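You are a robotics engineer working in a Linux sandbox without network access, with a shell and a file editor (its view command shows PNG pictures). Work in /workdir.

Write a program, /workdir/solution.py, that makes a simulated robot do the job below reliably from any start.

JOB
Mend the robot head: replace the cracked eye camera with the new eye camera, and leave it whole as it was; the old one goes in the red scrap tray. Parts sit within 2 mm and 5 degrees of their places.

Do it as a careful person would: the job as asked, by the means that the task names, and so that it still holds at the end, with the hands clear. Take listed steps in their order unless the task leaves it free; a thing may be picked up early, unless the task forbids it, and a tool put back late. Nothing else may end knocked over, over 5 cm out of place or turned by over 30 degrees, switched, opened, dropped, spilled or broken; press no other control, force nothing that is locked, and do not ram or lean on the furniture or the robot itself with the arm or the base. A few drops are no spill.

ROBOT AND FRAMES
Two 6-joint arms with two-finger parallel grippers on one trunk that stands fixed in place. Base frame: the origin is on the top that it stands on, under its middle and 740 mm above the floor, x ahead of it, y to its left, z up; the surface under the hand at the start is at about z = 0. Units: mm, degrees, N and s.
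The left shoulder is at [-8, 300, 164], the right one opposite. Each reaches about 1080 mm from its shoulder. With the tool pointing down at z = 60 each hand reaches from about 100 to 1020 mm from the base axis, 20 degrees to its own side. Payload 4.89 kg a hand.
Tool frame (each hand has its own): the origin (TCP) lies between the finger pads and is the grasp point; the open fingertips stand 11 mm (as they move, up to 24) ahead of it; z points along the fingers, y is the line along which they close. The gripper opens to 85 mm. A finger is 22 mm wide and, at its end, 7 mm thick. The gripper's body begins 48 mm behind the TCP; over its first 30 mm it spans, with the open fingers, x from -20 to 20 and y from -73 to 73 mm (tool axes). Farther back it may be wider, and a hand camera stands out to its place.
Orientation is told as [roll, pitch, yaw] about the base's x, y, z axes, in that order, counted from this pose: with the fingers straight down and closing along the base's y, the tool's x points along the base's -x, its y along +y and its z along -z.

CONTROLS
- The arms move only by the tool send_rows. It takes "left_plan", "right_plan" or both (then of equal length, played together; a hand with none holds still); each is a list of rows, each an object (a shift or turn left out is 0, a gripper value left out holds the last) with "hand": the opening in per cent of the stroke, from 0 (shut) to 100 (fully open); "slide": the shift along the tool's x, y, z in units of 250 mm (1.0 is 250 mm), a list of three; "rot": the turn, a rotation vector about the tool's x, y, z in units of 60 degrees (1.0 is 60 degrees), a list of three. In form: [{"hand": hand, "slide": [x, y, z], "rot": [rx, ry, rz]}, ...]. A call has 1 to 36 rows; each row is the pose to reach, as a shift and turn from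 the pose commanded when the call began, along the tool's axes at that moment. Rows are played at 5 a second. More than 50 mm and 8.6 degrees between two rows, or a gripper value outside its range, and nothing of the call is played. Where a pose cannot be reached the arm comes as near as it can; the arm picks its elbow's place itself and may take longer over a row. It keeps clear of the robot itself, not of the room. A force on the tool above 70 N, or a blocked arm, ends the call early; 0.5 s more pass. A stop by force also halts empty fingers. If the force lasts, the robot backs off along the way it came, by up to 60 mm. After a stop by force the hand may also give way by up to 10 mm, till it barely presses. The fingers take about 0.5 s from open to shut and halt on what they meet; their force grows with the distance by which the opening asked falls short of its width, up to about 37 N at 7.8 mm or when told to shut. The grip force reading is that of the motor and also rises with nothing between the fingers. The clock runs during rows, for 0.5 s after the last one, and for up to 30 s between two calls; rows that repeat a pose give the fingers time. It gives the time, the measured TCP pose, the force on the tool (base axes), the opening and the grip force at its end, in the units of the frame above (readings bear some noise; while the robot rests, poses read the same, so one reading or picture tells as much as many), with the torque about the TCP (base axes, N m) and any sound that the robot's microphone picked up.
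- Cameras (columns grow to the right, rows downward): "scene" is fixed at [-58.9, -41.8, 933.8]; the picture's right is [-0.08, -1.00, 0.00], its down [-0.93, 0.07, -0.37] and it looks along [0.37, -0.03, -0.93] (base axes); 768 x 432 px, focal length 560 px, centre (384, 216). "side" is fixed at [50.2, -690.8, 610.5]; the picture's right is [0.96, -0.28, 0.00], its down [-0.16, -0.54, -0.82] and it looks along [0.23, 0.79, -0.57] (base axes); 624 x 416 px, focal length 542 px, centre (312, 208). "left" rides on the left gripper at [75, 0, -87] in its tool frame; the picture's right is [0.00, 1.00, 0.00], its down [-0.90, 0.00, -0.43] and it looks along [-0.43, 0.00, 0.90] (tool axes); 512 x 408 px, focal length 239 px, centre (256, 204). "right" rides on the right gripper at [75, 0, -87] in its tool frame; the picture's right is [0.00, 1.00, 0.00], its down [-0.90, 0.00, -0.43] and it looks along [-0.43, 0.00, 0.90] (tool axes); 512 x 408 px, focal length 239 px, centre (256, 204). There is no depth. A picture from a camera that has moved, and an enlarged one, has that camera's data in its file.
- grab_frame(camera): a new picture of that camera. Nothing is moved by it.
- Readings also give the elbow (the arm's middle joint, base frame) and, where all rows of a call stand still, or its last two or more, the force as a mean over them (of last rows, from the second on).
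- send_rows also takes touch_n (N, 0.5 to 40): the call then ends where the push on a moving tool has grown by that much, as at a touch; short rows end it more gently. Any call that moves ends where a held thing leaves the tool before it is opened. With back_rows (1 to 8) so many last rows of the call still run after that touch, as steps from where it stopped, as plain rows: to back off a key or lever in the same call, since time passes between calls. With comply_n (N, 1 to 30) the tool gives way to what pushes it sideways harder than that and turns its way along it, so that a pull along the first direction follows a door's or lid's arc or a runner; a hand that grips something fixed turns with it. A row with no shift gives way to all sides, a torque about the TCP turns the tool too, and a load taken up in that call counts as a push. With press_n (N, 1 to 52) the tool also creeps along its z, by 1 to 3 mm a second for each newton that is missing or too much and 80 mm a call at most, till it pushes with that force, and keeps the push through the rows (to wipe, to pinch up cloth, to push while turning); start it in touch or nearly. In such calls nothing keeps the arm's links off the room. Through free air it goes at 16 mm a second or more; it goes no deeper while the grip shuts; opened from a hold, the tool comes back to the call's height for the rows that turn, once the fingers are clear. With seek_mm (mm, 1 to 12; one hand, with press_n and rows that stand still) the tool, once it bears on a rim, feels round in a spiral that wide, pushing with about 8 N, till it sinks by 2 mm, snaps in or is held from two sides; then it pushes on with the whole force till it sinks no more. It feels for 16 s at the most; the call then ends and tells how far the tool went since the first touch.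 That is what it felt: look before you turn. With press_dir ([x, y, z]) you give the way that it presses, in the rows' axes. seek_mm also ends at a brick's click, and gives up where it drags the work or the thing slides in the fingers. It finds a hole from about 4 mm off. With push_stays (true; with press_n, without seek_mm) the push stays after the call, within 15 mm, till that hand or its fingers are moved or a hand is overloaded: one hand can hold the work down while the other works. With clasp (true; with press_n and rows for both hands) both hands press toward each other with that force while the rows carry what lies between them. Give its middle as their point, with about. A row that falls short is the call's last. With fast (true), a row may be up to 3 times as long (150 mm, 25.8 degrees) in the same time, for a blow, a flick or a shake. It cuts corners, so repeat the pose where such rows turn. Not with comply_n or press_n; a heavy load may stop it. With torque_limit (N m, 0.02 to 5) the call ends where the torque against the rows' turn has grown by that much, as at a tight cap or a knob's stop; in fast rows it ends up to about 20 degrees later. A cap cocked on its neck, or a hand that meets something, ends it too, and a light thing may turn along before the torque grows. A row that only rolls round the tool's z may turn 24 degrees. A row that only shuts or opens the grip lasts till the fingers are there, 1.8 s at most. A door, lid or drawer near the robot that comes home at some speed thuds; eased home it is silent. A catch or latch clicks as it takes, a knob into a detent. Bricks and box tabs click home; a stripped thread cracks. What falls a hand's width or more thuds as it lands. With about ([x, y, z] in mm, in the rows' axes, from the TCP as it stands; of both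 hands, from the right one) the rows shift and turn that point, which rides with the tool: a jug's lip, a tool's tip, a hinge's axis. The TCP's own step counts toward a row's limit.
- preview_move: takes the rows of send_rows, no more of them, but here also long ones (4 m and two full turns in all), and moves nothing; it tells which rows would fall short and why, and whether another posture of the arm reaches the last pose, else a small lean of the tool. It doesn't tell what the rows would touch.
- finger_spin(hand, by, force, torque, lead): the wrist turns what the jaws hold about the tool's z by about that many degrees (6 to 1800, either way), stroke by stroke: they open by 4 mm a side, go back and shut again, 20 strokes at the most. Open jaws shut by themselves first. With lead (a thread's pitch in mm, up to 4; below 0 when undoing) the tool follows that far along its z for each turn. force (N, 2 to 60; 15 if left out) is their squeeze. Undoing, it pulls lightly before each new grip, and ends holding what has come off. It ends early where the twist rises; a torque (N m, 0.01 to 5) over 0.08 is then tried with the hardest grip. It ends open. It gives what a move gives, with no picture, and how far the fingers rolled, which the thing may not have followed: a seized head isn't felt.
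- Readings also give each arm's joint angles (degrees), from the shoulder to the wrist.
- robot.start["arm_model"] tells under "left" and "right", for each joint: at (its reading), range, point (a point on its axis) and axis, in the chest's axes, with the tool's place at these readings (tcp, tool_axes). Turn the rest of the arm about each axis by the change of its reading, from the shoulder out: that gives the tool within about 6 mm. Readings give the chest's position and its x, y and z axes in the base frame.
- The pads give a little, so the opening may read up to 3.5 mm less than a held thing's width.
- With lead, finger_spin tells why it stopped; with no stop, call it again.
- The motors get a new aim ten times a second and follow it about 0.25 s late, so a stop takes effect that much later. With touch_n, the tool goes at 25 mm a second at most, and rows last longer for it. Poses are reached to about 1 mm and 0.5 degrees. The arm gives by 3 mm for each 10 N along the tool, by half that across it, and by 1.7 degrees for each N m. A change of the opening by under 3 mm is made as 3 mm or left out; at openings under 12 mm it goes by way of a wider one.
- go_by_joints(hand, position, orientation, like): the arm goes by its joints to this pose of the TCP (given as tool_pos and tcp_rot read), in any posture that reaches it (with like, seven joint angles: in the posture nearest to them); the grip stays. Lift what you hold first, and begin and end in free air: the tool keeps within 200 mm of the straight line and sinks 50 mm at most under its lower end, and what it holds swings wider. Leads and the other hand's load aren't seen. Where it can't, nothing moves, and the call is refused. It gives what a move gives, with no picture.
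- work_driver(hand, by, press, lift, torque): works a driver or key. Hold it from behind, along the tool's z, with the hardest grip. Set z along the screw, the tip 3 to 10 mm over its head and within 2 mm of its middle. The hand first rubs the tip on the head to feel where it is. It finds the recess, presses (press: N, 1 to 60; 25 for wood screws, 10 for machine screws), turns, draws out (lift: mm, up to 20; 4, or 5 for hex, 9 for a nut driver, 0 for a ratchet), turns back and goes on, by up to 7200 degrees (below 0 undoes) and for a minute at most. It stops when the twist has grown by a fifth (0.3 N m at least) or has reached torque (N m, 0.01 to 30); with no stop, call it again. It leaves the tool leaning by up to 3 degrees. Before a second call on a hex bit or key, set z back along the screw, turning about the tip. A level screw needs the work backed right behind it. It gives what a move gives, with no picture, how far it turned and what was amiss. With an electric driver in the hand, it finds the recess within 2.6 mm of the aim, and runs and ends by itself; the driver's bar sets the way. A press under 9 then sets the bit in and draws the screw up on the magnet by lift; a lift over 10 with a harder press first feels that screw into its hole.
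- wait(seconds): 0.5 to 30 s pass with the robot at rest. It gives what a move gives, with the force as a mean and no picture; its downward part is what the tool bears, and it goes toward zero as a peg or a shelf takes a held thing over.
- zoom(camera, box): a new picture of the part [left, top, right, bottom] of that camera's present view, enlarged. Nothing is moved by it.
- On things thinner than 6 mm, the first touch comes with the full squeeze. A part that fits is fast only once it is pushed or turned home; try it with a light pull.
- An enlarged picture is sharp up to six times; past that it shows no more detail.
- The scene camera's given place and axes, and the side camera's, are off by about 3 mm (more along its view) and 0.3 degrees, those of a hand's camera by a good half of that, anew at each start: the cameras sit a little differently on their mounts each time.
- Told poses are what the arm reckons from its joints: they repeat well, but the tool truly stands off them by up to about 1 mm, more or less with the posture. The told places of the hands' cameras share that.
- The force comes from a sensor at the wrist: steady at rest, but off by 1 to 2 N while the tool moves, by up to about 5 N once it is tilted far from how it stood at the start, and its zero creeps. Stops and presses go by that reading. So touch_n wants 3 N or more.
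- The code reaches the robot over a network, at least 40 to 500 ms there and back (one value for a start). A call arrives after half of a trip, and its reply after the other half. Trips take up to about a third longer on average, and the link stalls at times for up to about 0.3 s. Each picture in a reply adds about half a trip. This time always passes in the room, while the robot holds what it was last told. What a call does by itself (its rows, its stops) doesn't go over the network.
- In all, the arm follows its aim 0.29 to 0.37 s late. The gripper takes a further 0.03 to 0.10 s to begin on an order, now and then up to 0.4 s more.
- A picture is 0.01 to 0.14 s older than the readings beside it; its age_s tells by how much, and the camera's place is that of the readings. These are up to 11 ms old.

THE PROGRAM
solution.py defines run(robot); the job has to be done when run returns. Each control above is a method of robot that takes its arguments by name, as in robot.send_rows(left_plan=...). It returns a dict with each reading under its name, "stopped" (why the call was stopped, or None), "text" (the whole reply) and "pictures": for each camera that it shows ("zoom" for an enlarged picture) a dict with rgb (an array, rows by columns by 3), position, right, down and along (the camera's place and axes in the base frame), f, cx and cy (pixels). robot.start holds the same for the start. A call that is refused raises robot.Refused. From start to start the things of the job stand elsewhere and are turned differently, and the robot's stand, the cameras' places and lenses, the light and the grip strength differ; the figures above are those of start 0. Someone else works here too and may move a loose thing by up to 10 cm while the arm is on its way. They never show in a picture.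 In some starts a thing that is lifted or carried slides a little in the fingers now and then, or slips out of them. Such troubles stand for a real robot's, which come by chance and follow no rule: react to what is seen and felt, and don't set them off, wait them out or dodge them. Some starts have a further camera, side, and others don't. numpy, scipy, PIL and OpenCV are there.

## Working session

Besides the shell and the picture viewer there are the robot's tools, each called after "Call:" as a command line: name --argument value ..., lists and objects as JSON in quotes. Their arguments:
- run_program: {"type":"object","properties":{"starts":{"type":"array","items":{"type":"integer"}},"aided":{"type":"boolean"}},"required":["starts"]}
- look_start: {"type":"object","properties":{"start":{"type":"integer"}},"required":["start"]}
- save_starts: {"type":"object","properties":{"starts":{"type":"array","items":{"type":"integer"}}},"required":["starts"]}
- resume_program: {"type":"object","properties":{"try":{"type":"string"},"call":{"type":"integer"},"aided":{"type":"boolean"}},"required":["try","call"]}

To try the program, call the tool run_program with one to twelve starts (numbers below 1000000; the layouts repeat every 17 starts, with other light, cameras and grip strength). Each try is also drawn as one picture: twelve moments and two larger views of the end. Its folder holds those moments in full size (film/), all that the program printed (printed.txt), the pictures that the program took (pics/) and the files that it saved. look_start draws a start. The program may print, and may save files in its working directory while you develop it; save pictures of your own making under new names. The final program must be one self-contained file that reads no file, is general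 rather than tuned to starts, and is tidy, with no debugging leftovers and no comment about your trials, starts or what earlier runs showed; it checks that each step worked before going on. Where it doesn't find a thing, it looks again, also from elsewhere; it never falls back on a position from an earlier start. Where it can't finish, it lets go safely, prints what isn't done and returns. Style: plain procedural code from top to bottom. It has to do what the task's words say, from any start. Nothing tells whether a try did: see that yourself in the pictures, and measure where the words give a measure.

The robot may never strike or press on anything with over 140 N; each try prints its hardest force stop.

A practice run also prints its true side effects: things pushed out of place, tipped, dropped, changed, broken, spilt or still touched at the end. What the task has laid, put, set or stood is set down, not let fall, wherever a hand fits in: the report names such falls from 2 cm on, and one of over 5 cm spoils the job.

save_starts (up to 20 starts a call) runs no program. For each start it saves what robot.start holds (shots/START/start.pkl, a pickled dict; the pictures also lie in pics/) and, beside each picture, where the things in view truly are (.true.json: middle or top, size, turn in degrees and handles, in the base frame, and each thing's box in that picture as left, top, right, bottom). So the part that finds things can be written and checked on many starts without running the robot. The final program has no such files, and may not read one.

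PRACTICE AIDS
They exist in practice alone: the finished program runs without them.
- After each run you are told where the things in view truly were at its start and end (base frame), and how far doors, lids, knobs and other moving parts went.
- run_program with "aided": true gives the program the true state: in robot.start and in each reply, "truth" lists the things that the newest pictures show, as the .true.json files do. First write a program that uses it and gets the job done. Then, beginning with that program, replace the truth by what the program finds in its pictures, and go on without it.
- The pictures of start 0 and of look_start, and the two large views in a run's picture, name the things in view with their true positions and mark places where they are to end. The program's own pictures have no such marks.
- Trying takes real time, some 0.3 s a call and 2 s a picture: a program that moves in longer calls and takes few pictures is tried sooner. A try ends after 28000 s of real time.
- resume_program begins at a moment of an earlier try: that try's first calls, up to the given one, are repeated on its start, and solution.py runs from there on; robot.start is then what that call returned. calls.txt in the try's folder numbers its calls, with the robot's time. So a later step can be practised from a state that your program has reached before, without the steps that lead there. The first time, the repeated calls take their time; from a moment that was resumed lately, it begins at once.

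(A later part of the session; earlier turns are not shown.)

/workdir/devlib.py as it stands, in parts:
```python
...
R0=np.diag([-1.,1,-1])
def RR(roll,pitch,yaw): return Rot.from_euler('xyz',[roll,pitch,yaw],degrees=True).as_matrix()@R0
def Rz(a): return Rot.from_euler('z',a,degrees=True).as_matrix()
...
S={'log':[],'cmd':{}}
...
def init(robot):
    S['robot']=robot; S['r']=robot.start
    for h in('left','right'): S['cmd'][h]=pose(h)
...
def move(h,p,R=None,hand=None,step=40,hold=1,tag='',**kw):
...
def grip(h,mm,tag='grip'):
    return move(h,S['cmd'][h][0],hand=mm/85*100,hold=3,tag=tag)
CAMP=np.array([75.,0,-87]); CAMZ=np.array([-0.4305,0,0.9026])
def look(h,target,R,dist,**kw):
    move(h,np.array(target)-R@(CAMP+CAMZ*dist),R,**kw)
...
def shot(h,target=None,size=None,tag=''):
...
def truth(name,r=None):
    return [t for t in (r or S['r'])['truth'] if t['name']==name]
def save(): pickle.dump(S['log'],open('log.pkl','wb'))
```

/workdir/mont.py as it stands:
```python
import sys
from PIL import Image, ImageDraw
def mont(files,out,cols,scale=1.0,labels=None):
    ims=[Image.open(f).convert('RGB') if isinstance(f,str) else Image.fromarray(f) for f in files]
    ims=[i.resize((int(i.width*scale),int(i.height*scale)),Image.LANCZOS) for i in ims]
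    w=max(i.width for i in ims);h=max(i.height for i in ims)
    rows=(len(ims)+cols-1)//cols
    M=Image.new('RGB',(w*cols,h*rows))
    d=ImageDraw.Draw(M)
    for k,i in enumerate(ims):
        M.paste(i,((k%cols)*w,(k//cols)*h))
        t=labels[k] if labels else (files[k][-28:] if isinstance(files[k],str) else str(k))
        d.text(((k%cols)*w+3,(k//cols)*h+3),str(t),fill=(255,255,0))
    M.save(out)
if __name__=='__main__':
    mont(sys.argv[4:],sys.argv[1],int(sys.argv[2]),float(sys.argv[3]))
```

View /workdir/m1.png

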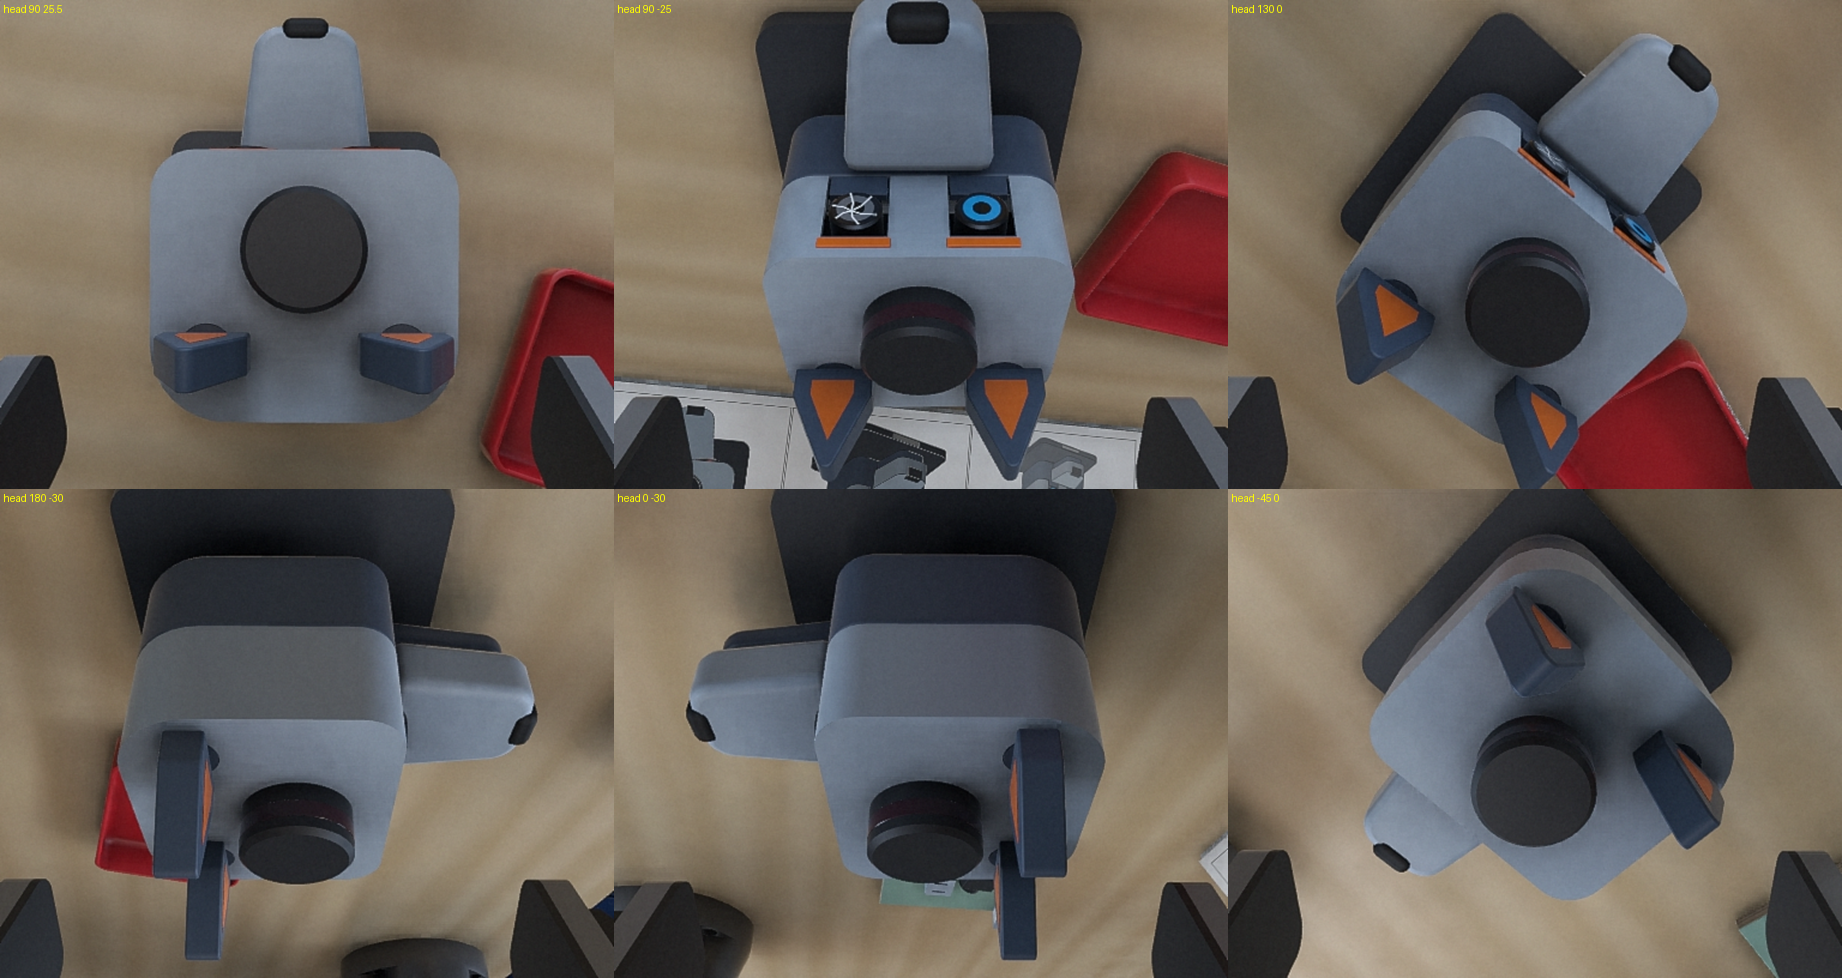

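```bash
cd /workdir; cat > ex2.py <<'E'
def tt(*names):
    r=S['robot'].grab_frame(camera='scene')
    for t in r['truth']:
        if any(n in t['name'] for n in names): print('   ',t['name'],t.get('centre'),t['yaw'],t.get('tilt'))
def run(robot):
    init(robot)
    c=truth('skull cap')[0]; th=c['yaw']; O=np.array([257.8,-29.,0]); H=Rz(th)
    W=lambda x,y,z: O+H@np.array([x,y,z],float)
    move('left',[300,330,330])
    h='right'
    try:
        R=Rz(th)@R0
        move(h,W(33,22,230),R,hand=24/85*100)
        move(h,W(33,22,146),R)
        shot(h,W(33,22,130),70,tag='ear pre')
        grip(h,0)
        shot(h,W(33,22,130),70,tag='ear held')
        for z in (1,2,3,4,6,8,10,14,20):
            move(h,W(33,22,146+z),R)
        tt('ear','head','cap')
        move(h,W(33,22,200),R)
        shot(h,W(33,22,180),70,tag='ear lifted')
        shot(h,W(33,22,112),40,tag='post')
        P=np.array([330,-60,260.])
        move(h,P,Rz(-90)@R0)
        E=P-[0,0,22]
        RL=Rz(-90)@RR(0,-70,0)
        move('left',[330,300,260],Rz(-90)@RR(0,-40,0))
        look('left',E,RL,220)
        for yaw in (-90,-45,0,45,90):
            move(h,P,Rz(yaw)@R0,hold=2)
            shot('left',E,70,tag=f'ear side {yaw}')
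        move(h,P+[0,-30,0],RR(50,0,0),hold=2)
        shot('left',P+[0,-10,-12],70,tag=f'ear under')
        move(h,P,RR(0,0,0),hold=0)
        move('left',[330,330,260],Rz(-90)@RR(0,-40,0))
        # stand it on its peg
        Q=np.array([380,-170,0.])
        move(h,Q+[0,0,260],R0)
        move(h,Q+[0,0,56],R0)
        move(h,Q+[0,0,40],R0,touch_n=3,step=2)
        grip(h,30)
        move(h,Q+[0,0,120],R0)
        tt('ear')
        shot(h,Q+[0,0,25],90,tag='ear stood')
    finally: save()
E
cat devlib.py ex2.py > solution.py
```

```text
(no output)
```

Call:
run_program --starts '[8]' --aided true

```text
start 8: the program ran to its end; ended at 62 s after 43 calls; force stops 0; side effects: none; picture: runs/004_start8/film.png
truly, at the start (base frame, mm): robot head middle [235.0, -32.0, 56.0], turned -82.0 degrees; skull cap middle [258.0, -29.0, 101.0], turned -82.0 degrees; eye camera middle [221.0, -12.0, 89.0], turned -82.0 degrees; eye camera middle [313.0, -244.0, 23.0], turned -96.0 degrees; pointed ear middle [275.0, 7.0, 127.0], turned -82.0 degrees; pointed ear middle [284.0, -58.0, 127.0], turned -82.0 degrees; cracked eye camera middle [227.0, -54.0, 89.0], turned -82.0 degrees; head scrap top [295.0, 139.0, 4.0], turned -101.0 degrees; red scrap tray middle [295.0, 139.0, 14.0], turned -101.0 degrees; head leaflet middle [582.0, -29.0, 133.0], turned -93.0 degrees; spare eye board middle [295.0, -276.0, 14.0], turned -90.0 degrees
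truly, at the end (base frame, mm): robot head middle [235.0, -32.0, 56.0], turned -82.0 degrees; skull cap middle [258.0, -28.0, 101.0], turned -82.0 degrees; eye camera middle [221.0, -12.0, 89.0], turned -82.0 degrees; eye camera middle [313.0, -244.0, 23.0], turned -96.0 degrees; pointed ear middle [275.0, 7.0, 127.0], turned -82.0 degrees; pointed ear middle [379.0, -170.0, 27.0], turned 0.0 degrees; cracked eye camera middle [227.0, -54.0, 89.0], turned -82.0 degrees; head scrap top [295.0, 139.0, 4.0], turned -101.0 degrees; spare eye board middle [295.0, -276.0, 14.0], turned -90.0 degrees; head leaflet middle [582.0, -29.0, 133.0], turned -93.0 degrees; red scrap tray middle [295.0, 139.0, 14.0], turned -101.0 degrees
1.2, -1.0] T [-0.21, -0.11, 0.1] gap 85.1 0.0 stop None []
 t 30.2 left [329.7, 51.7, 257.9] [0.2, -69.8, -90.1] cmd [330.   51.6 257.6] F [-1.7, 0.8, -2.8] T [-0.41, -0.08, 0.21] gap 85.1 0.0 stop None []
 t 31.6 right [329.6, -60.0, 260.2] [-0.1, 0.2, -89.9] cmd [330. -60. 260.] F [0.5, 0.5, -1.1] T [-0.1, 0.07, 0.01] gap 12.9 22.4 stop None []
 t 34.4 right [330.7, -60.4, 259.9] [0.0, 0.2, -45.0] cmd [330. -60. 260.] F [-0.6, -0.2, 0.0] T [0.02, -0.09, 0.02] gap 12.9 21.6 stop None []
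 t 37.1 right [330.6, -60.3, 259.6] [0.1, 0.2, -0.1] cmd [330. -60. 260.] F [-0.2, -0.4, -0.1] T [0.03, -0.05, 0.03] gap 12.9 21.9 stop None []
 t 39.9 right [330.5, -60.4, 260.2] [-0.1, 0.0, 44.9] cmd [330. -60. 260.] F [0.1, 0.3, 0.2] T [-0.04, 0.01, -0.01] gap 12.9 21.7 stop None []
 t 42.6 right [330.5, -60.4, 259.8] [-0.1, 0.0, 89.9] cmd [330. -60. 260.] F [0.9, -0.4, -0.4] T [0.05, 0.11, 0.04] gap 12.9 21.9 stop None []
 t 46.7 right [330.0, -89.6, 259.7] [50.0, 0.2, 0.2] cmd [330. -90. 260.] F [1.6, -1.6, -2.1] T [0.36, 0.16, 0.15] gap 12.9 21.6 stop None []
 t 49.2 right [330.1, -59.5, 259.9] [0.0, 0.1, -0.1] cmd [330. -60. 260.] F [-0.3, -0.7, -0.7] T [0.11, -0.05, 0.02] gap 12.9 22.0 stop None []
 t 51.7 left [329.2, 330.3, 259.8] [0.0, -40.2, -89.7] cmd [330. 330. 260.] F [-1.0, 0.7, -1.5] T [-0.2, -0.11, 0.07] gap 85.1 0.1 stop None []
 t 53.5 right [379.9, -170.0, 259.9] [0.1, 0.1, -0.1] cmd [ 380. -170.  260.] F [0.2, 0.2, -0.6] T [-0.05, 0.01, -0.01] gap 12.9 21.7 stop None []
 t 55.8 right [379.5, -169.6, 56.0] [0.2, 0.0, -0.1] cmd [ 380. -170.   56.] F [-0.1, 0.5, -0.2] T [-0.09, -0.03, 0.02] gap 12.9 21.8 stop None []
 t 57.9 right [380.1, -169.9, 46.1] [0.2, 0.0, -0.1] cmd [ 380.1 -169.9   46.1] F [0.0, -0.3, 0.9] T [0.04, -0.04, 0.03] gap 12.9 22.1 stop stopped in row 7 (right hand): the force on the tool changed by as much as was asked; the commanded pose now lies on the row's line, as far along as the tool got ["stopped in row 7 (right hand): the force on the tool changed by as much as was asked; the commanded pose now lies on the row's line, as far along as the tool got"]
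grip t 59.7 right [380.0, -169.9, 46.1] [0.2, 0.0, -0.1] cmd [ 380.1 -169.9   46.1] F [-0.2, -0.1, 0.8] T [0.01, -0.03, 0.03] gap 30.0 0.0 stop None []
 t 61.1 right [380.1, -169.9, 119.7] [-0.3, 0.0, 0.4] cmd [ 380. -170.  120.] F [0.2, -0.4, -0.4] T [0.04, 0.0, -0.01] gap 30.0 0.0 stop None []
    pointed ear [275.0, 7.0, 127.0] -82.0 0
    pointed ear [379.0, -170.0, 27.0] 0.0 0
```

```bash
cd /workdir; head -22 runs/004_start8/printed.txt | cut -c1-220; python3 - <<'E'
import pickle,numpy as np
from mont import mont
L=pickle.load(open('runs/004_start8/log.pkl','rb'))
mont([e['pic']['rgb'] for e in L],'m1.png',4,0.9,[e['tag'] for e in L])
E
```

```text
 t 2.2 left [299.7, 329.6, 329.9] [-0.1, 0.0, 0.0] cmd [300. 330. 330.] F [0.3, 0.1, -0.4] T [-0.02, 0.04, -0.02] gap 85.1 0.1 stop None []
 t 5.4 right [284.1, -58.7, 230.1] [-0.2, 0.0, -81.8] cmd [284.2 -58.6 230. ] F [0.8, -0.4, -0.2] T [0.04, 0.1, 0.01] gap 24.1 0.1 stop None []
 t 7.0 right [284.5, -59.4, 146.4] [-0.3, 0.0, -81.7] cmd [284.2 -58.6 146. ] F [0.2, -1.1, -0.1] T [0.13, 0.03, 0.02] gap 24.1 0.1 stop None []
grip t 9.1 right [284.3, -59.4, 146.5] [-0.3, 0.0, -81.8] cmd [284.2 -58.6 146. ] F [-0.9, -1.0, -0.2] T [0.13, 0.02, -0.02] gap 12.9 21.3 stop None []
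 t 10.7 right [284.3, -59.4, 146.5] [-0.3, 0.0, -81.8] cmd [284.2 -58.6 147. ] F [-1.1, -0.5, -0.2] T [0.06, 0.0, -0.03] gap 12.9 21.7 stop None []
 t 11.9 right [284.3, -59.4, 146.5] [-0.3, 0.0, -81.8] cmd [284.2 -58.6 148. ] F [0.0, -0.6, -3.1] T [0.13, -0.01, -0.05] gap 12.9 21.4 stop None []
 t 13.1 right [284.3, -59.3, 146.5] [-0.3, -0.1, -81.8] cmd [284.2 -58.6 149. ] F [-0.5, -3.5, -5.6] T [0.09, 0.02, -0.04] gap 12.9 21.9 stop None []
 t 14.3 right [284.6, -59.1, 149.8] [-0.2, 0.0, -81.7] cmd [284.2 -58.6 150. ] F [0.6, -0.2, -0.6] T [-0.03, 0.11, 0.01] gap 12.9 21.6 stop None ['heard: pop']
 t 15.6 right [284.4, -58.9, 151.9] [-0.2, 0.0, -81.7] cmd [284.2 -58.6 152. ] F [0.0, -0.2, -0.6] T [0.02, 0.0, 0.01] gap 12.9 22.0 stop None []
 t 16.8 right [284.5, -58.9, 153.6] [-0.2, 0.0, -81.7] cmd [284.2 -58.6 154. ] F [-0.2, -0.3, -0.2] T [0.05, -0.03, 0.0] gap 12.9 21.2 stop None []
 t 18.1 right [284.5, -59.0, 155.7] [-0.2, 0.0, -81.7] cmd [284.2 -58.6 156. ] F [-0.1, 0.5, 0.0] T [-0.07, -0.02, 0.01] gap 12.9 21.7 stop None []
 t 19.3 right [284.6, -59.1, 160.0] [-0.2, 0.0, -81.7] cmd [284.2 -58.6 160. ] F [0.1, -0.3, -0.8] T [0.03, 0.01, 0.0] gap 12.9 22.2 stop None []
 t 20.6 right [284.5, -59.0, 166.1] [-0.2, 0.0, -81.7] cmd [284.2 -58.6 166. ] F [0.6, 0.2, -0.9] T [-0.02, 0.08, 0.03] gap 12.9 21.6 stop None []
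    robot head [235.0, -32.0, 56.0] -82.0 0
    skull cap [258.0, -28.0, 101.0] -82.0 0
    pointed ear [275.0, 7.0, 127.0] -82.0 0
    pointed ear [284.0, -58.0, 147.0] -82.0 0
    head scrap None -101.0 None
    head leaflet [582.0, -29.0, 133.0] -93.0 0
 t 22.1 right [284.5, -59.0, 199.8] [-0.2, 0.0, -81.7] cmd [284.2 -58.6 200. ] F [0.3, -0.5, -0.4] T [0.05, 0.03, 0.01] gap 12.9 22.1 stop None []
 t 24.1 right [329.7, -60.0, 260.1] [-0.1, 0.2, -89.9] cmd [330. -60. 260.] F [0.1, 0.2, -0.9] T [-0.05, 0.02, 0.01] gap 12.9 21.6 stop None []
 t 27.8 left [329.6, 300.0, 260.0] [-0.1, -39.9, -89.9] cmd [330. 300. 260.] F [-1.0, 1.2, -1.0] T [-0.21, -0.11, 0.1] gap 85.1 0.0 stop None []
```

View /workdir/m1.png

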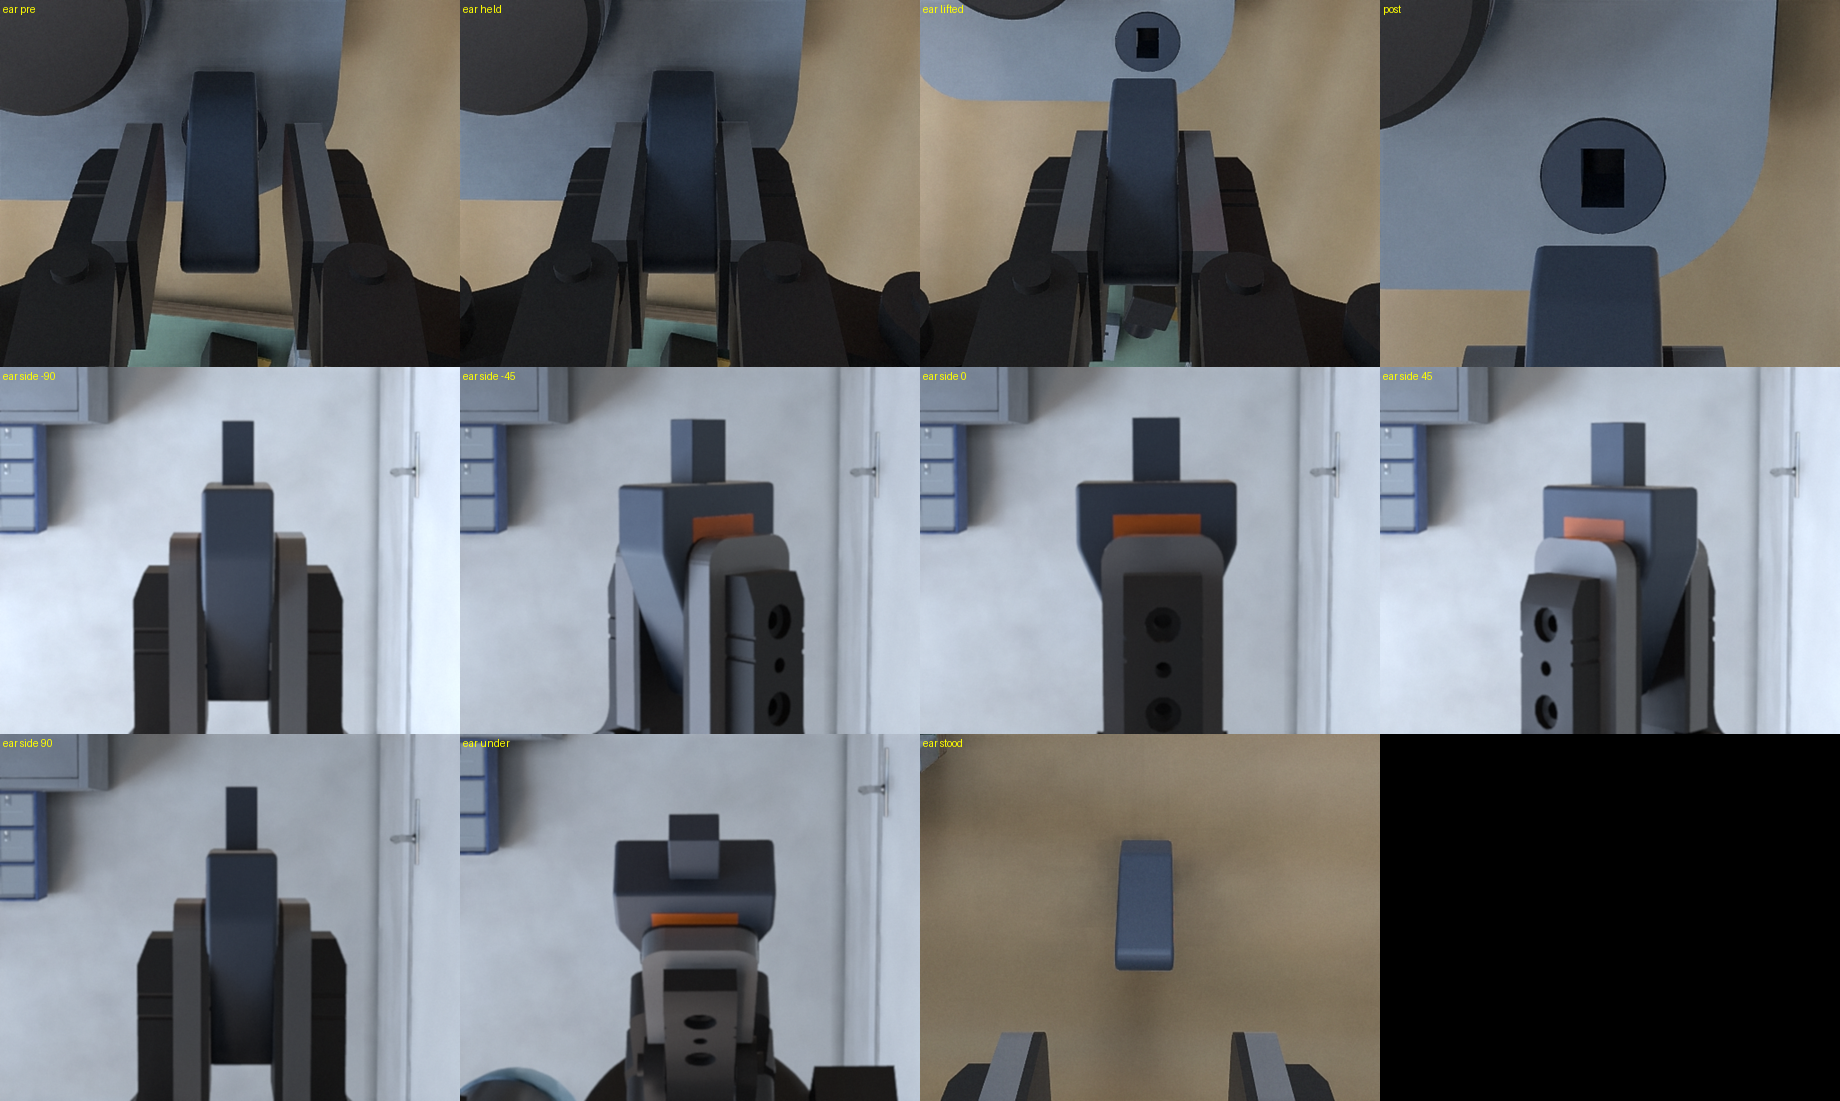

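```bash
cd /workdir; tail -4 runs/004_start8/calls.txt; cat >> devlib.py <<'E'
def tt(*names,cam='scene'):
    r=S['robot'].grab_frame(camera=cam)
    for t in r['truth']:
        if any(n in t['name'] for n in names): print('   ',t['name'],t.get('centre'),t['yaw'],t.get('tilt'))
E
cat > ex3.py <<'E'
def run(robot):
    init(robot)
    th=-82; O=np.array([257.8,-29.,0]); H=Rz(th)
    W=lambda x,y,z: O+H@np.array([x,y,z],float)
    h='right'
    try:
        R=Rz(th)@R0
        move(h,[380,-170,230])
        move(h,W(-33,22,230),R,hand=24/85*100)
        move(h,W(-33,22,146),R)
        grip(h,0)
        move(h,W(-33,22,162),R,step=2)
        move(h,W(-33,22,230),R)
        Q=np.array([380,-120,0.])
        move(h,Q+[0,0,230],R0)
        move(h,Q+[0,0,56],R0)
        move(h,Q+[0,0,40],R0,touch_n=3,step=2)
        grip(h,24)
        move(h,Q+[0,0,230],R0)
        R=Rz(th+90)@R0
        move(h,W(0,-8,200),R,hand=56/85*100)
        move(h,W(0,-8,137),R)
        shot(h,W(0,-8,112),130,tag='cap pre')
        grip(h,0)
        for z in (1,2,3,4,5,6,8,10,14,20,30,40,60):
            move(h,W(0,-8,137+z),R)
        tt('ear','head','cap')
        shot(h,W(0,-8,172),130,tag='cap held')
        P=np.array([330,-60,300.])
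        move(h,P,R0)
        E=P-[0,0,45]
        RL=Rz(-90)@RR(0,-70,0)
        look('left',E,RL,280)
        for yaw in (0,90):
            move(h,P,Rz(yaw)@R0,hold=2)
            shot('left',E,110,tag=f'cap side {yaw}')
        move(h,P+[0,-40,-30],RR(60,0,0),hold=2)
        shot('left',P+[0,0,-50],150,tag=f'cap under')
        move(h,P,RR(0,0,0),hold=0)
        move('left',[330,330,260],Rz(-90)@RR(0,-40,0))
        Q=np.array([400,-370,0.])
        move(h,Q+[0,0,280],R0)
        move(h,Q+[0,0,75],R0)
        move(h,Q+[0,0,55],R0,touch_n=3,step=2)
        grip(h,60)
        move(h,Q+[0,0,230],R0,hand=100)
        tt('ear','cap')
        for yaw,pitch in [(90,25.5),(90,-25),(180,-20),(0,-20),(-45,0)]:
            R=Rz(th+yaw)@RR(0,pitch,0)
            tp=W(0,-10,90)-R@(CAMP+CAMZ*240)
            move(h,np.r_[S['cmd'][h][0][:2],max(240,S['cmd'][h][0][2])],hold=0)
            move(h,np.r_[tp[:2],max(240,tp[2])],R,hold=0)
            move(h,tp,R,hold=2)
            shot(h,W(0,-10,85),120,tag=f'open {yaw} {pitch}')
        R=Rz(th+90)@R0
        move(h,W(21,-28,220),R,hand=33/85*100)
        move(h,W(21,-28,107),R)
        shot(h,W(21,-34,95),60,tag='eye pre')
    finally: save()
E
cat devlib.py ex3.py > solution.py
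```

```text
40 59.7 s send_rows
41 61.1 s send_rows
42 61.3 s grab_frame
43 61.6 s zoom
```

Call:
resume_program --try "004_start8" --call 41 --aided true

```text
start 8: the program ran to its end; ended at 174 s after 69 calls; force stops 0; side effects: none; picture: runs/005_start8/film.png
truly, at the start (base frame, mm): robot head middle [235.0, -32.0, 56.0], turned -82.0 degrees; skull cap middle [258.0, -29.0, 101.0], turned -82.0 degrees; eye camera middle [221.0, -12.0, 89.0], turned -82.0 degrees; eye camera middle [313.0, -244.0, 23.0], turned -96.0 degrees; pointed ear middle [275.0, 7.0, 127.0], turned -82.0 degrees; pointed ear middle [284.0, -58.0, 127.0], turned -82.0 degrees; cracked eye camera middle [227.0, -54.0, 89.0], turned -82.0 degrees; head scrap top [295.0, 139.0, 4.0], turned -101.0 degrees; red scrap tray middle [295.0, 139.0, 14.0], turned -101.0 degrees; head leaflet middle [582.0, -29.0, 133.0], turned -93.0 degrees; spare eye board middle [295.0, -276.0, 14.0], turned -90.0 degrees
truly, at the end (base frame, mm): robot head middle [235.0, -32.0, 56.0], turned -82.0 degrees; skull cap middle [408.0, -370.0, 29.0], turned -90.0 degrees; eye camera middle [221.0, -12.0, 89.0], turned -82.0 degrees; eye camera middle [313.0, -244.0, 23.0], turned -96.0 degrees; pointed ear middle [380.0, -120.0, 27.0], turned 0.0 degrees; pointed ear middle [379.0, -170.0, 27.0], turned 0.0 degrees; cracked eye camera middle [227.0, -54.0, 89.0], turned -82.0 degrees; head scrap top [295.0, 139.0, 4.0], turned -101.0 degrees; red scrap tray middle [295.0, 139.0, 14.0], turned -101.0 degrees; spare eye board middle [295.0, -276.0, 14.0], turned -90.0 degrees; head leaflet middle [582.0, -29.0, 133.0], turned -93.0 degrees
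t 138.1 right [399.8, -369.8, 240.1] [-0.2, 0.3, -0.3] cmd [ 400. -370.  240.] F [-0.2, -0.2, -0.6] T [0.03, -0.05, 0.02] gap 85.1 0.0 stop None []
 t 140.9 right [279.8, -25.4, 239.7] [-0.4, 25.5, 7.5] cmd [277.8 -26.2 240. ] F [0.4, -1.7, 1.4] T [0.24, -0.02, -0.09] gap 85.1 0.0 stop None []
 t 142.4 right [279.6, -25.4, 218.7] [-0.1, 25.5, 7.7] cmd [277.8 -26.2 219.2] F [0.2, -1.3, 2.3] T [0.17, -0.12, -0.06] gap 85.1 0.0 stop None []
 t 143.7 right [279.5, -25.7, 239.8] [0.0, 25.4, 7.7] cmd [277.8 -26.2 240. ] F [0.1, -1.1, 0.3] T [0.11, 0.01, -0.07] gap 85.1 0.1 stop None []
 t 145.9 right [169.9, -40.2, 240.4] [0.2, -24.9, 7.6] cmd [168.2 -41.6 240. ] F [0.4, 0.6, -1.5] T [-0.04, -0.05, -0.02] gap 85.1 0.1 stop None []
 t 147.7 right [170.1, -40.5, 195.4] [0.1, -24.8, 7.6] cmd [168.2 -41.6 195.5] F [0.0, 0.4, -0.7] T [-0.02, -0.08, 0.0] gap 85.1 0.1 stop None []
 t 149.2 right [169.8, -40.8, 240.0] [0.2, -24.8, 7.6] cmd [168.2 -41.6 240. ] F [0.4, 0.4, -2.5] T [-0.02, -0.1, -0.03] gap 85.1 0.2 stop None []
 t 152.4 right [259.1, -99.9, 239.6] [0.3, -19.9, 97.8] cmd [ 257.8 -100.6  240. ] F [0.5, -0.4, -1.4] T [0.11, 0.06, 0.02] gap 85.1 0.0 stop None []
 t 153.9 right [259.2, -100.2, 201.7] [0.2, -19.8, 97.7] cmd [ 257.8 -100.6  202.1] F [0.8, -0.3, -0.6] T [0.05, 0.1, 0.03] gap 85.1 0.0 stop None []
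 t 155.3 right [259.2, -100.6, 239.9] [0.2, -19.8, 97.7] cmd [ 257.8 -100.6  240. ] F [0.8, -0.8, -1.0] T [0.15, 0.12, 0.04] gap 85.1 0.0 stop None []
 t 160.8 right [240.1, 40.0, 239.9] [-0.2, -19.9, -82.3] cmd [238.   39.9 240. ] F [0.1, 0.1, 0.5] T [0.02, 0.02, 0.03] gap 85.1 0.0 stop None []
 t 162.2 right [240.3, 40.8, 201.5] [-0.2, -19.9, -82.1] cmd [238.   39.9 202.1] F [0.4, 0.4, 0.5] T [-0.03, 0.07, 0.0] gap 85.1 0.1 stop None []
 t 163.5 right [240.4, 40.7, 240.0] [-0.2, -19.8, -82.1] cmd [238.   39.9 240. ] F [-0.2, 0.3, 0.7] T [-0.02, -0.03, 0.02] gap 85.1 0.1 stop None []
 t 165.8 right [266.9, -7.3, 240.3] [0.0, -0.1, -127.3] cmd [264.9  -7.8 240. ] F [0.6, 0.4, 0.0] T [-0.07, 0.11, 0.0] gap 85.1 0.1 stop None []
 t 167.2 right [266.7, -7.2, 219.6] [0.1, -0.1, -127.2] cmd [264.9  -7.8 219.6] F [0.1, -0.1, 0.6] T [0.04, 0.03, 0.01] gap 85.1 0.0 stop None []
 t 171.9 right [234.7, -53.1, 220.1] [0.0, 0.0, 7.8] cmd [233.  -53.7 220. ] F [-0.4, 0.3, 0.1] T [-0.02, -0.05, 0.02] gap 33.3 0.0 stop None []
 t 173.6 right [233.8, -53.2, 106.8] [0.0, 0.0, 7.7] cmd [233.  -53.7 107. ] F [0.2, -0.3, -0.7] T [0.04, 0.02, 0.01] gap 32.8 0.1 stop None []
```

```bash
cd /workdir; sed -n 4,48p runs/005_start8/printed.txt | cut -c1-150 | awk 'NR<4||NR>10'; python3 - <<'E'
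import pickle,numpy as np
from mont import mont
L=pickle.load(open('runs/005_start8/log.pkl','rb'))
mont([e['pic']['rgb'] for e in L],'m1.png',4,0.9,[e['tag'] for e in L])
E
```

```text
grip t 69.5 right [275.2, 6.8, 146.5] [0.0, 0.1, -82.1] cmd [275.    6.7 146. ] F [-2.1, 0.5, 0.5] T [0.02, 0.16, 0.02] gap 12.9 21.7 stop None []
 t 72.1 right [275.2, 7.1, 161.9] [0.2, 0.1, -82.1] cmd [275.    6.7 162. ] F [0.6, -0.7, -0.3] T [0.09, 0.08, 0.03] gap 12.9 21.6 stop None ['heard: 
 t 73.5 right [275.4, 7.5, 230.3] [0.2, 0.1, -82.1] cmd [275.    6.7 230. ] F [0.0, -0.3, -1.2] T [0.06, 0.0, 0.01] gap 12.9 21.9 stop None []
grip t 90.5 right [249.7, -30.0, 136.9] [0.1, -0.3, 8.0] cmd [249.9 -30.1 137. ] F [-0.1, -0.4, 0.3] T [0.15, -0.12, 0.03] gap 40.0 21.9 stop None []
 t 91.7 right [249.8, -29.8, 137.5] [0.1, -0.3, 8.0] cmd [249.9 -30.1 138. ] F [0.4, -0.3, 0.1] T [0.04, 0.06, 0.02] gap 40.0 22.0 stop None []
 t 93.0 right [249.8, -30.0, 138.1] [0.1, -0.3, 8.0] cmd [249.9 -30.1 139. ] F [0.3, -0.4, 0.1] T [0.04, 0.06, 0.02] gap 40.0 21.8 stop None []
 t 94.2 right [249.8, -29.9, 139.3] [0.1, -0.3, 8.0] cmd [249.9 -30.1 140. ] F [-0.3, -0.4, -1.0] T [0.04, -0.05, 0.03] gap 40.0 21.4 stop None []
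 t 95.4 right [249.7, -30.0, 140.5] [0.1, -0.3, 8.0] cmd [249.9 -30.1 141. ] F [0.0, -0.8, -1.3] T [0.09, 0.01, 0.02] gap 40.0 22.2 stop None []
 t 96.7 right [250.0, -30.0, 141.0] [0.1, -0.3, 8.0] cmd [249.9 -30.1 142. ] F [0.4, -1.2, -1.6] T [0.16, 0.06, 0.01] gap 40.0 21.8 stop None []
 t 98.0 right [250.1, -30.1, 142.2] [0.1, -0.3, 8.0] cmd [249.9 -30.1 143. ] F [0.4, -0.6, -1.6] T [0.09, 0.06, 0.0] gap 40.0 21.2 stop None []
 t 99.2 right [249.9, -30.0, 144.2] [0.1, -0.3, 8.0] cmd [249.9 -30.1 145. ] F [-0.1, -0.3, -1.8] T [0.04, -0.02, 0.01] gap 40.0 21.5 stop None []
 t 100.4 right [249.8, -30.1, 146.4] [0.0, -0.3, 8.0] cmd [249.9 -30.1 147. ] F [0.4, -0.6, -2.1] T [0.08, 0.06, 0.0] gap 40.0 21.7 stop None []
 t 101.6 right [249.6, -30.3, 150.4] [0.1, -0.3, 8.0] cmd [249.9 -30.1 151. ] F [0.3, -0.4, -2.1] T [0.08, 0.05, 0.02] gap 40.0 21.7 stop None []
 t 102.9 right [249.8, -30.2, 156.7] [0.1, -0.3, 8.0] cmd [249.9 -30.1 157. ] F [-0.1, -0.5, -1.7] T [0.07, -0.02, 0.01] gap 40.0 21.9 stop None []
 t 104.1 right [249.8, -30.2, 166.5] [0.0, -0.3, 8.0] cmd [249.9 -30.1 167. ] F [0.9, -0.3, -1.4] T [0.03, 0.13, 0.01] gap 40.0 21.6 stop None []
 t 105.3 right [249.5, -30.4, 176.8] [0.1, -0.3, 8.0] cmd [249.9 -30.1 177. ] F [-0.1, -0.2, -1.6] T [0.04, -0.01, 0.02] gap 40.0 21.5 stop None []
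 t 106.6 right [249.4, -30.7, 196.8] [0.1, -0.3, 8.0] cmd [249.9 -30.1 197. ] F [0.1, 0.3, -1.9] T [-0.06, 0.01, -0.02] gap 40.0 22.0 stop None []
    robot head [235.0, -32.0, 56.0] -82.0 0
    skull cap [258.0, -29.0, 161.0] -82.0 0
    pointed ear [380.0, -120.0, 27.0] 0.0 0
    pointed ear [379.0, -170.0, 27.0] 0.0 0
    head scrap None -101.0 None
    head leaflet [582.0, -29.0, 133.0] -93.0 0
 t 109.0 right [329.6, -60.2, 299.9] [0.1, -0.1, -0.1] cmd [330. -60. 300.] F [-0.1, 0.0, -1.4] T [0.0, 0.01, 0.02] gap 40.0 21.4 stop None []
 t 111.2 left [329.7, 111.6, 269.3] [0.3, -70.0, -90.2] cmd [330.  111.3 268.9] F [-1.1, 1.1, -3.0] T [-0.44, -0.06, 0.14] gap 85.1 0.1 stop None []
 t 112.7 right [329.4, -60.2, 299.8] [0.1, -0.1, -0.1] cmd [330. -60. 300.] F [-0.1, -0.1, -1.2] T [0.02, 0.01, 0.02] gap 40.0 21.9 stop None []
 t 116.6 right [329.4, -60.1, 300.0] [-0.3, -0.2, 89.8] cmd [330. -60. 300.] F [0.0, -0.3, -1.2] T [0.03, 0.0, 0.01] gap 40.0 22.1 stop None []
 t 120.9 right [329.6, -99.7, 269.9] [60.2, -0.1, -0.1] cmd [ 330. -100.  270.] F [1.6, -0.6, -3.4] T [0.27, 0.17, 0.16] gap 40.0 21.3 stop None []
 t 123.7 right [329.4, -60.0, 299.9] [-0.1, -0.3, 0.2] cmd [330. -60. 300.] F [0.3, 0.0, -1.5] T [-0.02, 0.03, 0.01] gap 40.0 22.1 stop None []
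 t 125.9 left [329.5, 330.3, 259.6] [0.0, -40.2, -90.2] cmd [330. 330. 260.] F [-0.5, 0.9, -0.9] T [-0.17, -0.07, 0.04] gap 85.1 0.1 stop None []
 t 128.5 right [399.1, -369.9, 279.8] [0.0, -0.2, 0.2] cmd [ 400. -370.  280.] F [0.2, 0.4, -1.6] T [-0.05, 0.04, 0.02] gap 40.0 21.9 stop None []
 t 130.8 right [399.4, -369.8, 75.0] [0.0, -0.2, 0.2] cmd [ 400. -370.   75.] F [0.6, 0.3, -1.4] T [-0.04, 0.12, -0.01] gap 40.0 21.3 stop None []
 t 132.9 right [399.9, -369.8, 65.1] [0.1, -0.3, 0.2] cmd [ 399.9 -369.8   65.1] F [-0.2, -0.8, 0.8] T [0.14, 0.02, 0.03] gap 40.0 22.0 stop stopped i
grip t 134.7 right [399.8, -369.8, 65.0] [0.1, -0.3, -0.3] cmd [ 399.9 -369.8   65.1] F [-0.2, -0.2, 0.7] T [0.06, -0.03, 0.01] gap 59.9 0.1 stop None
 t 136.8 right [399.8, -369.8, 230.4] [-0.3, 0.3, -0.3] cmd [ 400. -370.  230.] F [0.6, 0.1, -0.5] T [0.0, 0.08, 0.02] gap 85.1 0.1 stop None []
    skull cap [408.0, -370.0, 29.0] -90.0 0
    pointed ear [380.0, -120.0, 27.0] 0.0 0
    pointed ear [379.0, -170.0, 27.0] 0.0 0
```

View /workdir/m1.png

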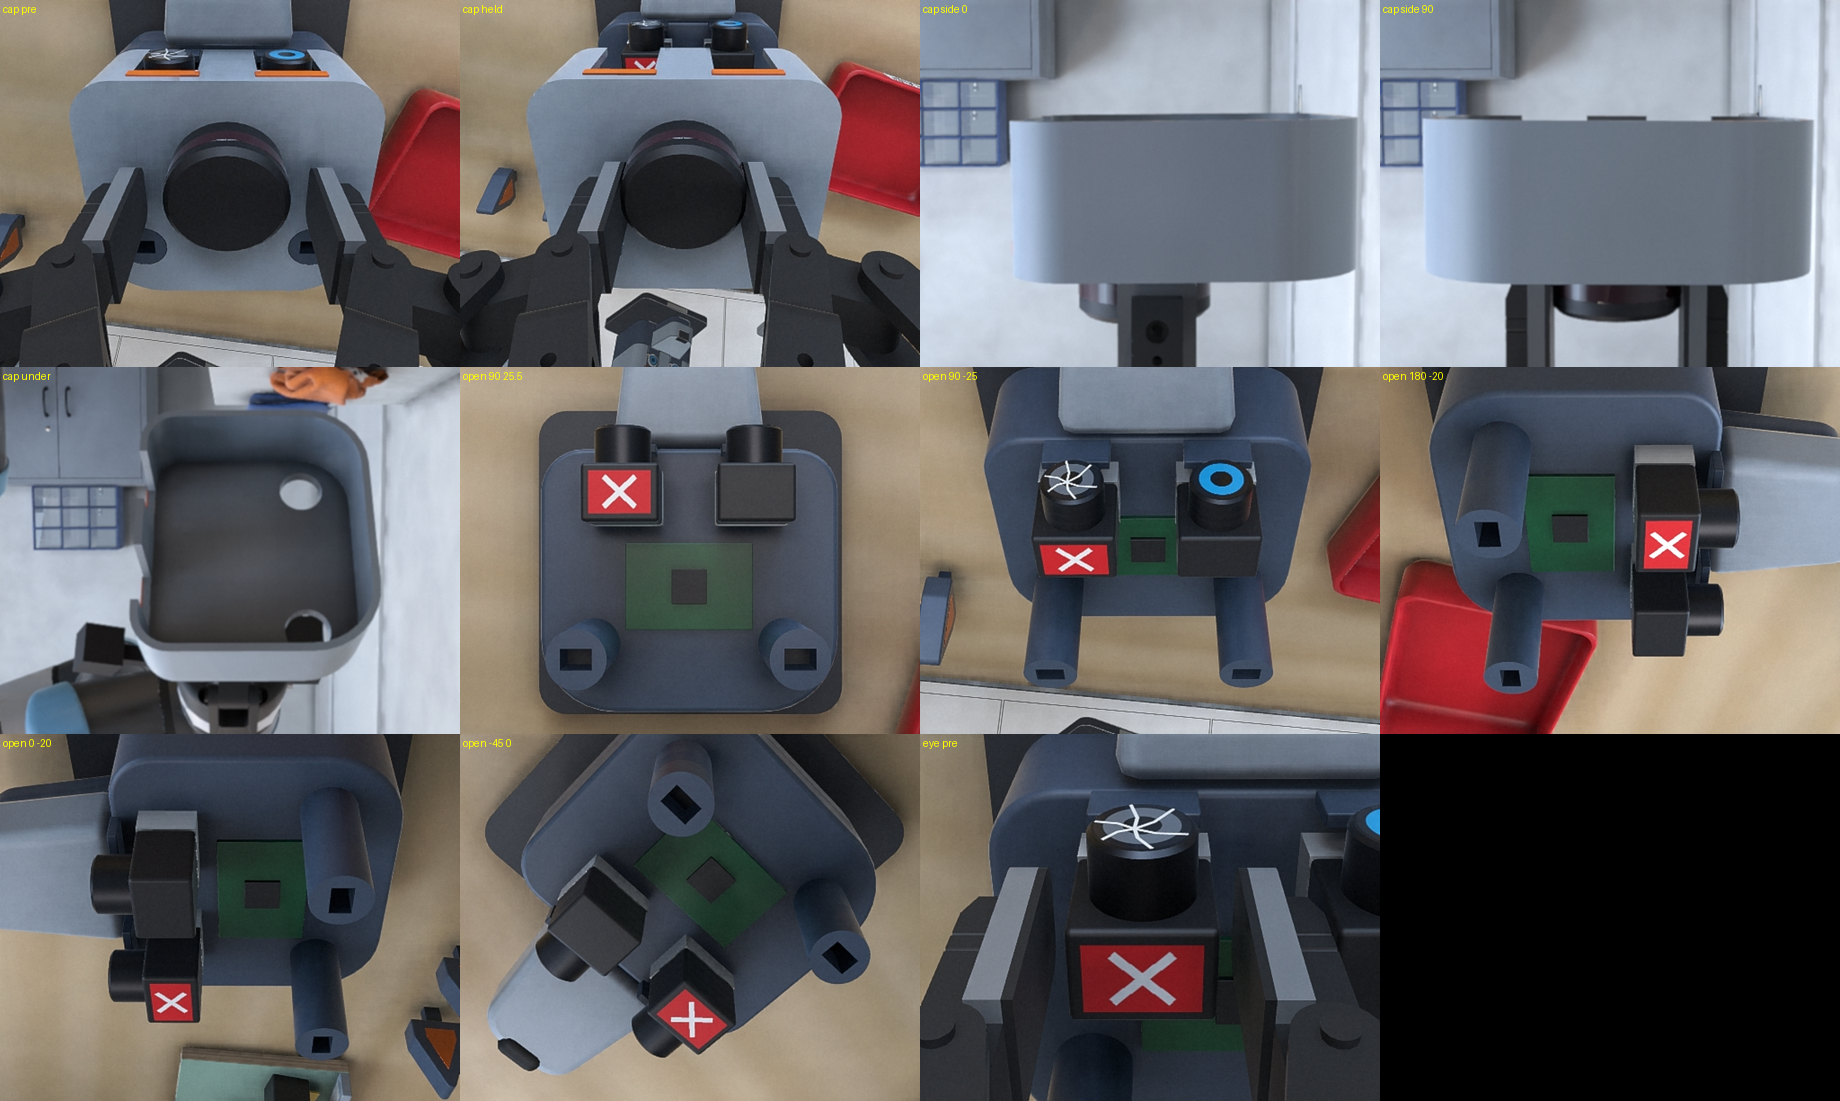

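```bash
cd /workdir; tail -3 runs/005_start8/calls.txt; cat > ex4.py <<'E'
def run(robot):
    init(robot)
    th=-82; O=np.array([257.8,-29.,0]); H=Rz(th)
    W=lambda x,y,z: O+H@np.array([x,y,z],float)
    h='right'
    try:
        R=S['cmd'][h][1]; p=S['cmd'][h][0].copy()
        grip(h,0)
        shot(h,W(21,-34,95),60,tag='eye held')
        for z in (2,3,4,5,6,7,8,10,14,20,40):
            move(h,p+[0,0,z],R)
        tt('eye','head')
        shot(h,W(21,-28,82),40,tag='socket')
        move(h,p+[0,0,130],R)
        P=np.array([330,-60,260.])
        move(h,P,Rz(-90)@R0)
        E=P-[0,0,18]
        RL=Rz(-90)@RR(0,-70,0)
        look('left',E,RL,200)
        for yaw in (-90,-45,0,90):
            move(h,P,Rz(yaw)@R0,hold=2)
            shot('left',E,55,tag=f'eye side {yaw}')
        move(h,P+[0,-30,0],RR(60,0,0),hold=2)
        shot('left',P+[0,-14,-9],55,tag=f'eye under')
        move(h,P,RR(0,0,0),hold=0)
        move('left',[330,330,260],Rz(-90)@RR(0,-40,0))
        Q=np.array([220,-190,0.])
        move(h,Q+[0,0,260],R0)
        move(h,Q+[0,0,42],R0)
        move(h,Q+[0,0,25],R0,touch_n=3,step=2)
        grip(h,45)
        move(h,Q+[0,0,110],R0,hand=100)
        tt('eye')
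        shot(h,Q+[0,0,15],50,tag='eye stood')
        N=np.array([313,-244,23.])
        for yaw,pitch,d in [(0,25.5,200),(-90,-10,200),(90,-10,200)]:
            R=Rz(yaw)@RR(0,pitch,0)
            tp=N-R@(CAMP+CAMZ*d)
            move(h,np.r_[S['cmd'][h][0][:2],200],hold=0)
            move(h,np.r_[tp[:2],200],R,hold=0)
            move(h,tp,R,hold=2)
            shot(h,N,55,tag=f'new {yaw} {pitch}')
            if yaw==0: shot(h,[295,-276,10],130,tag=f'board')
    finally: save()
E
cat devlib.py ex4.py > solution.py
```

```text
108 171.9 s send_rows
109 173.6 s send_rows
110 173.8 s zoom
```

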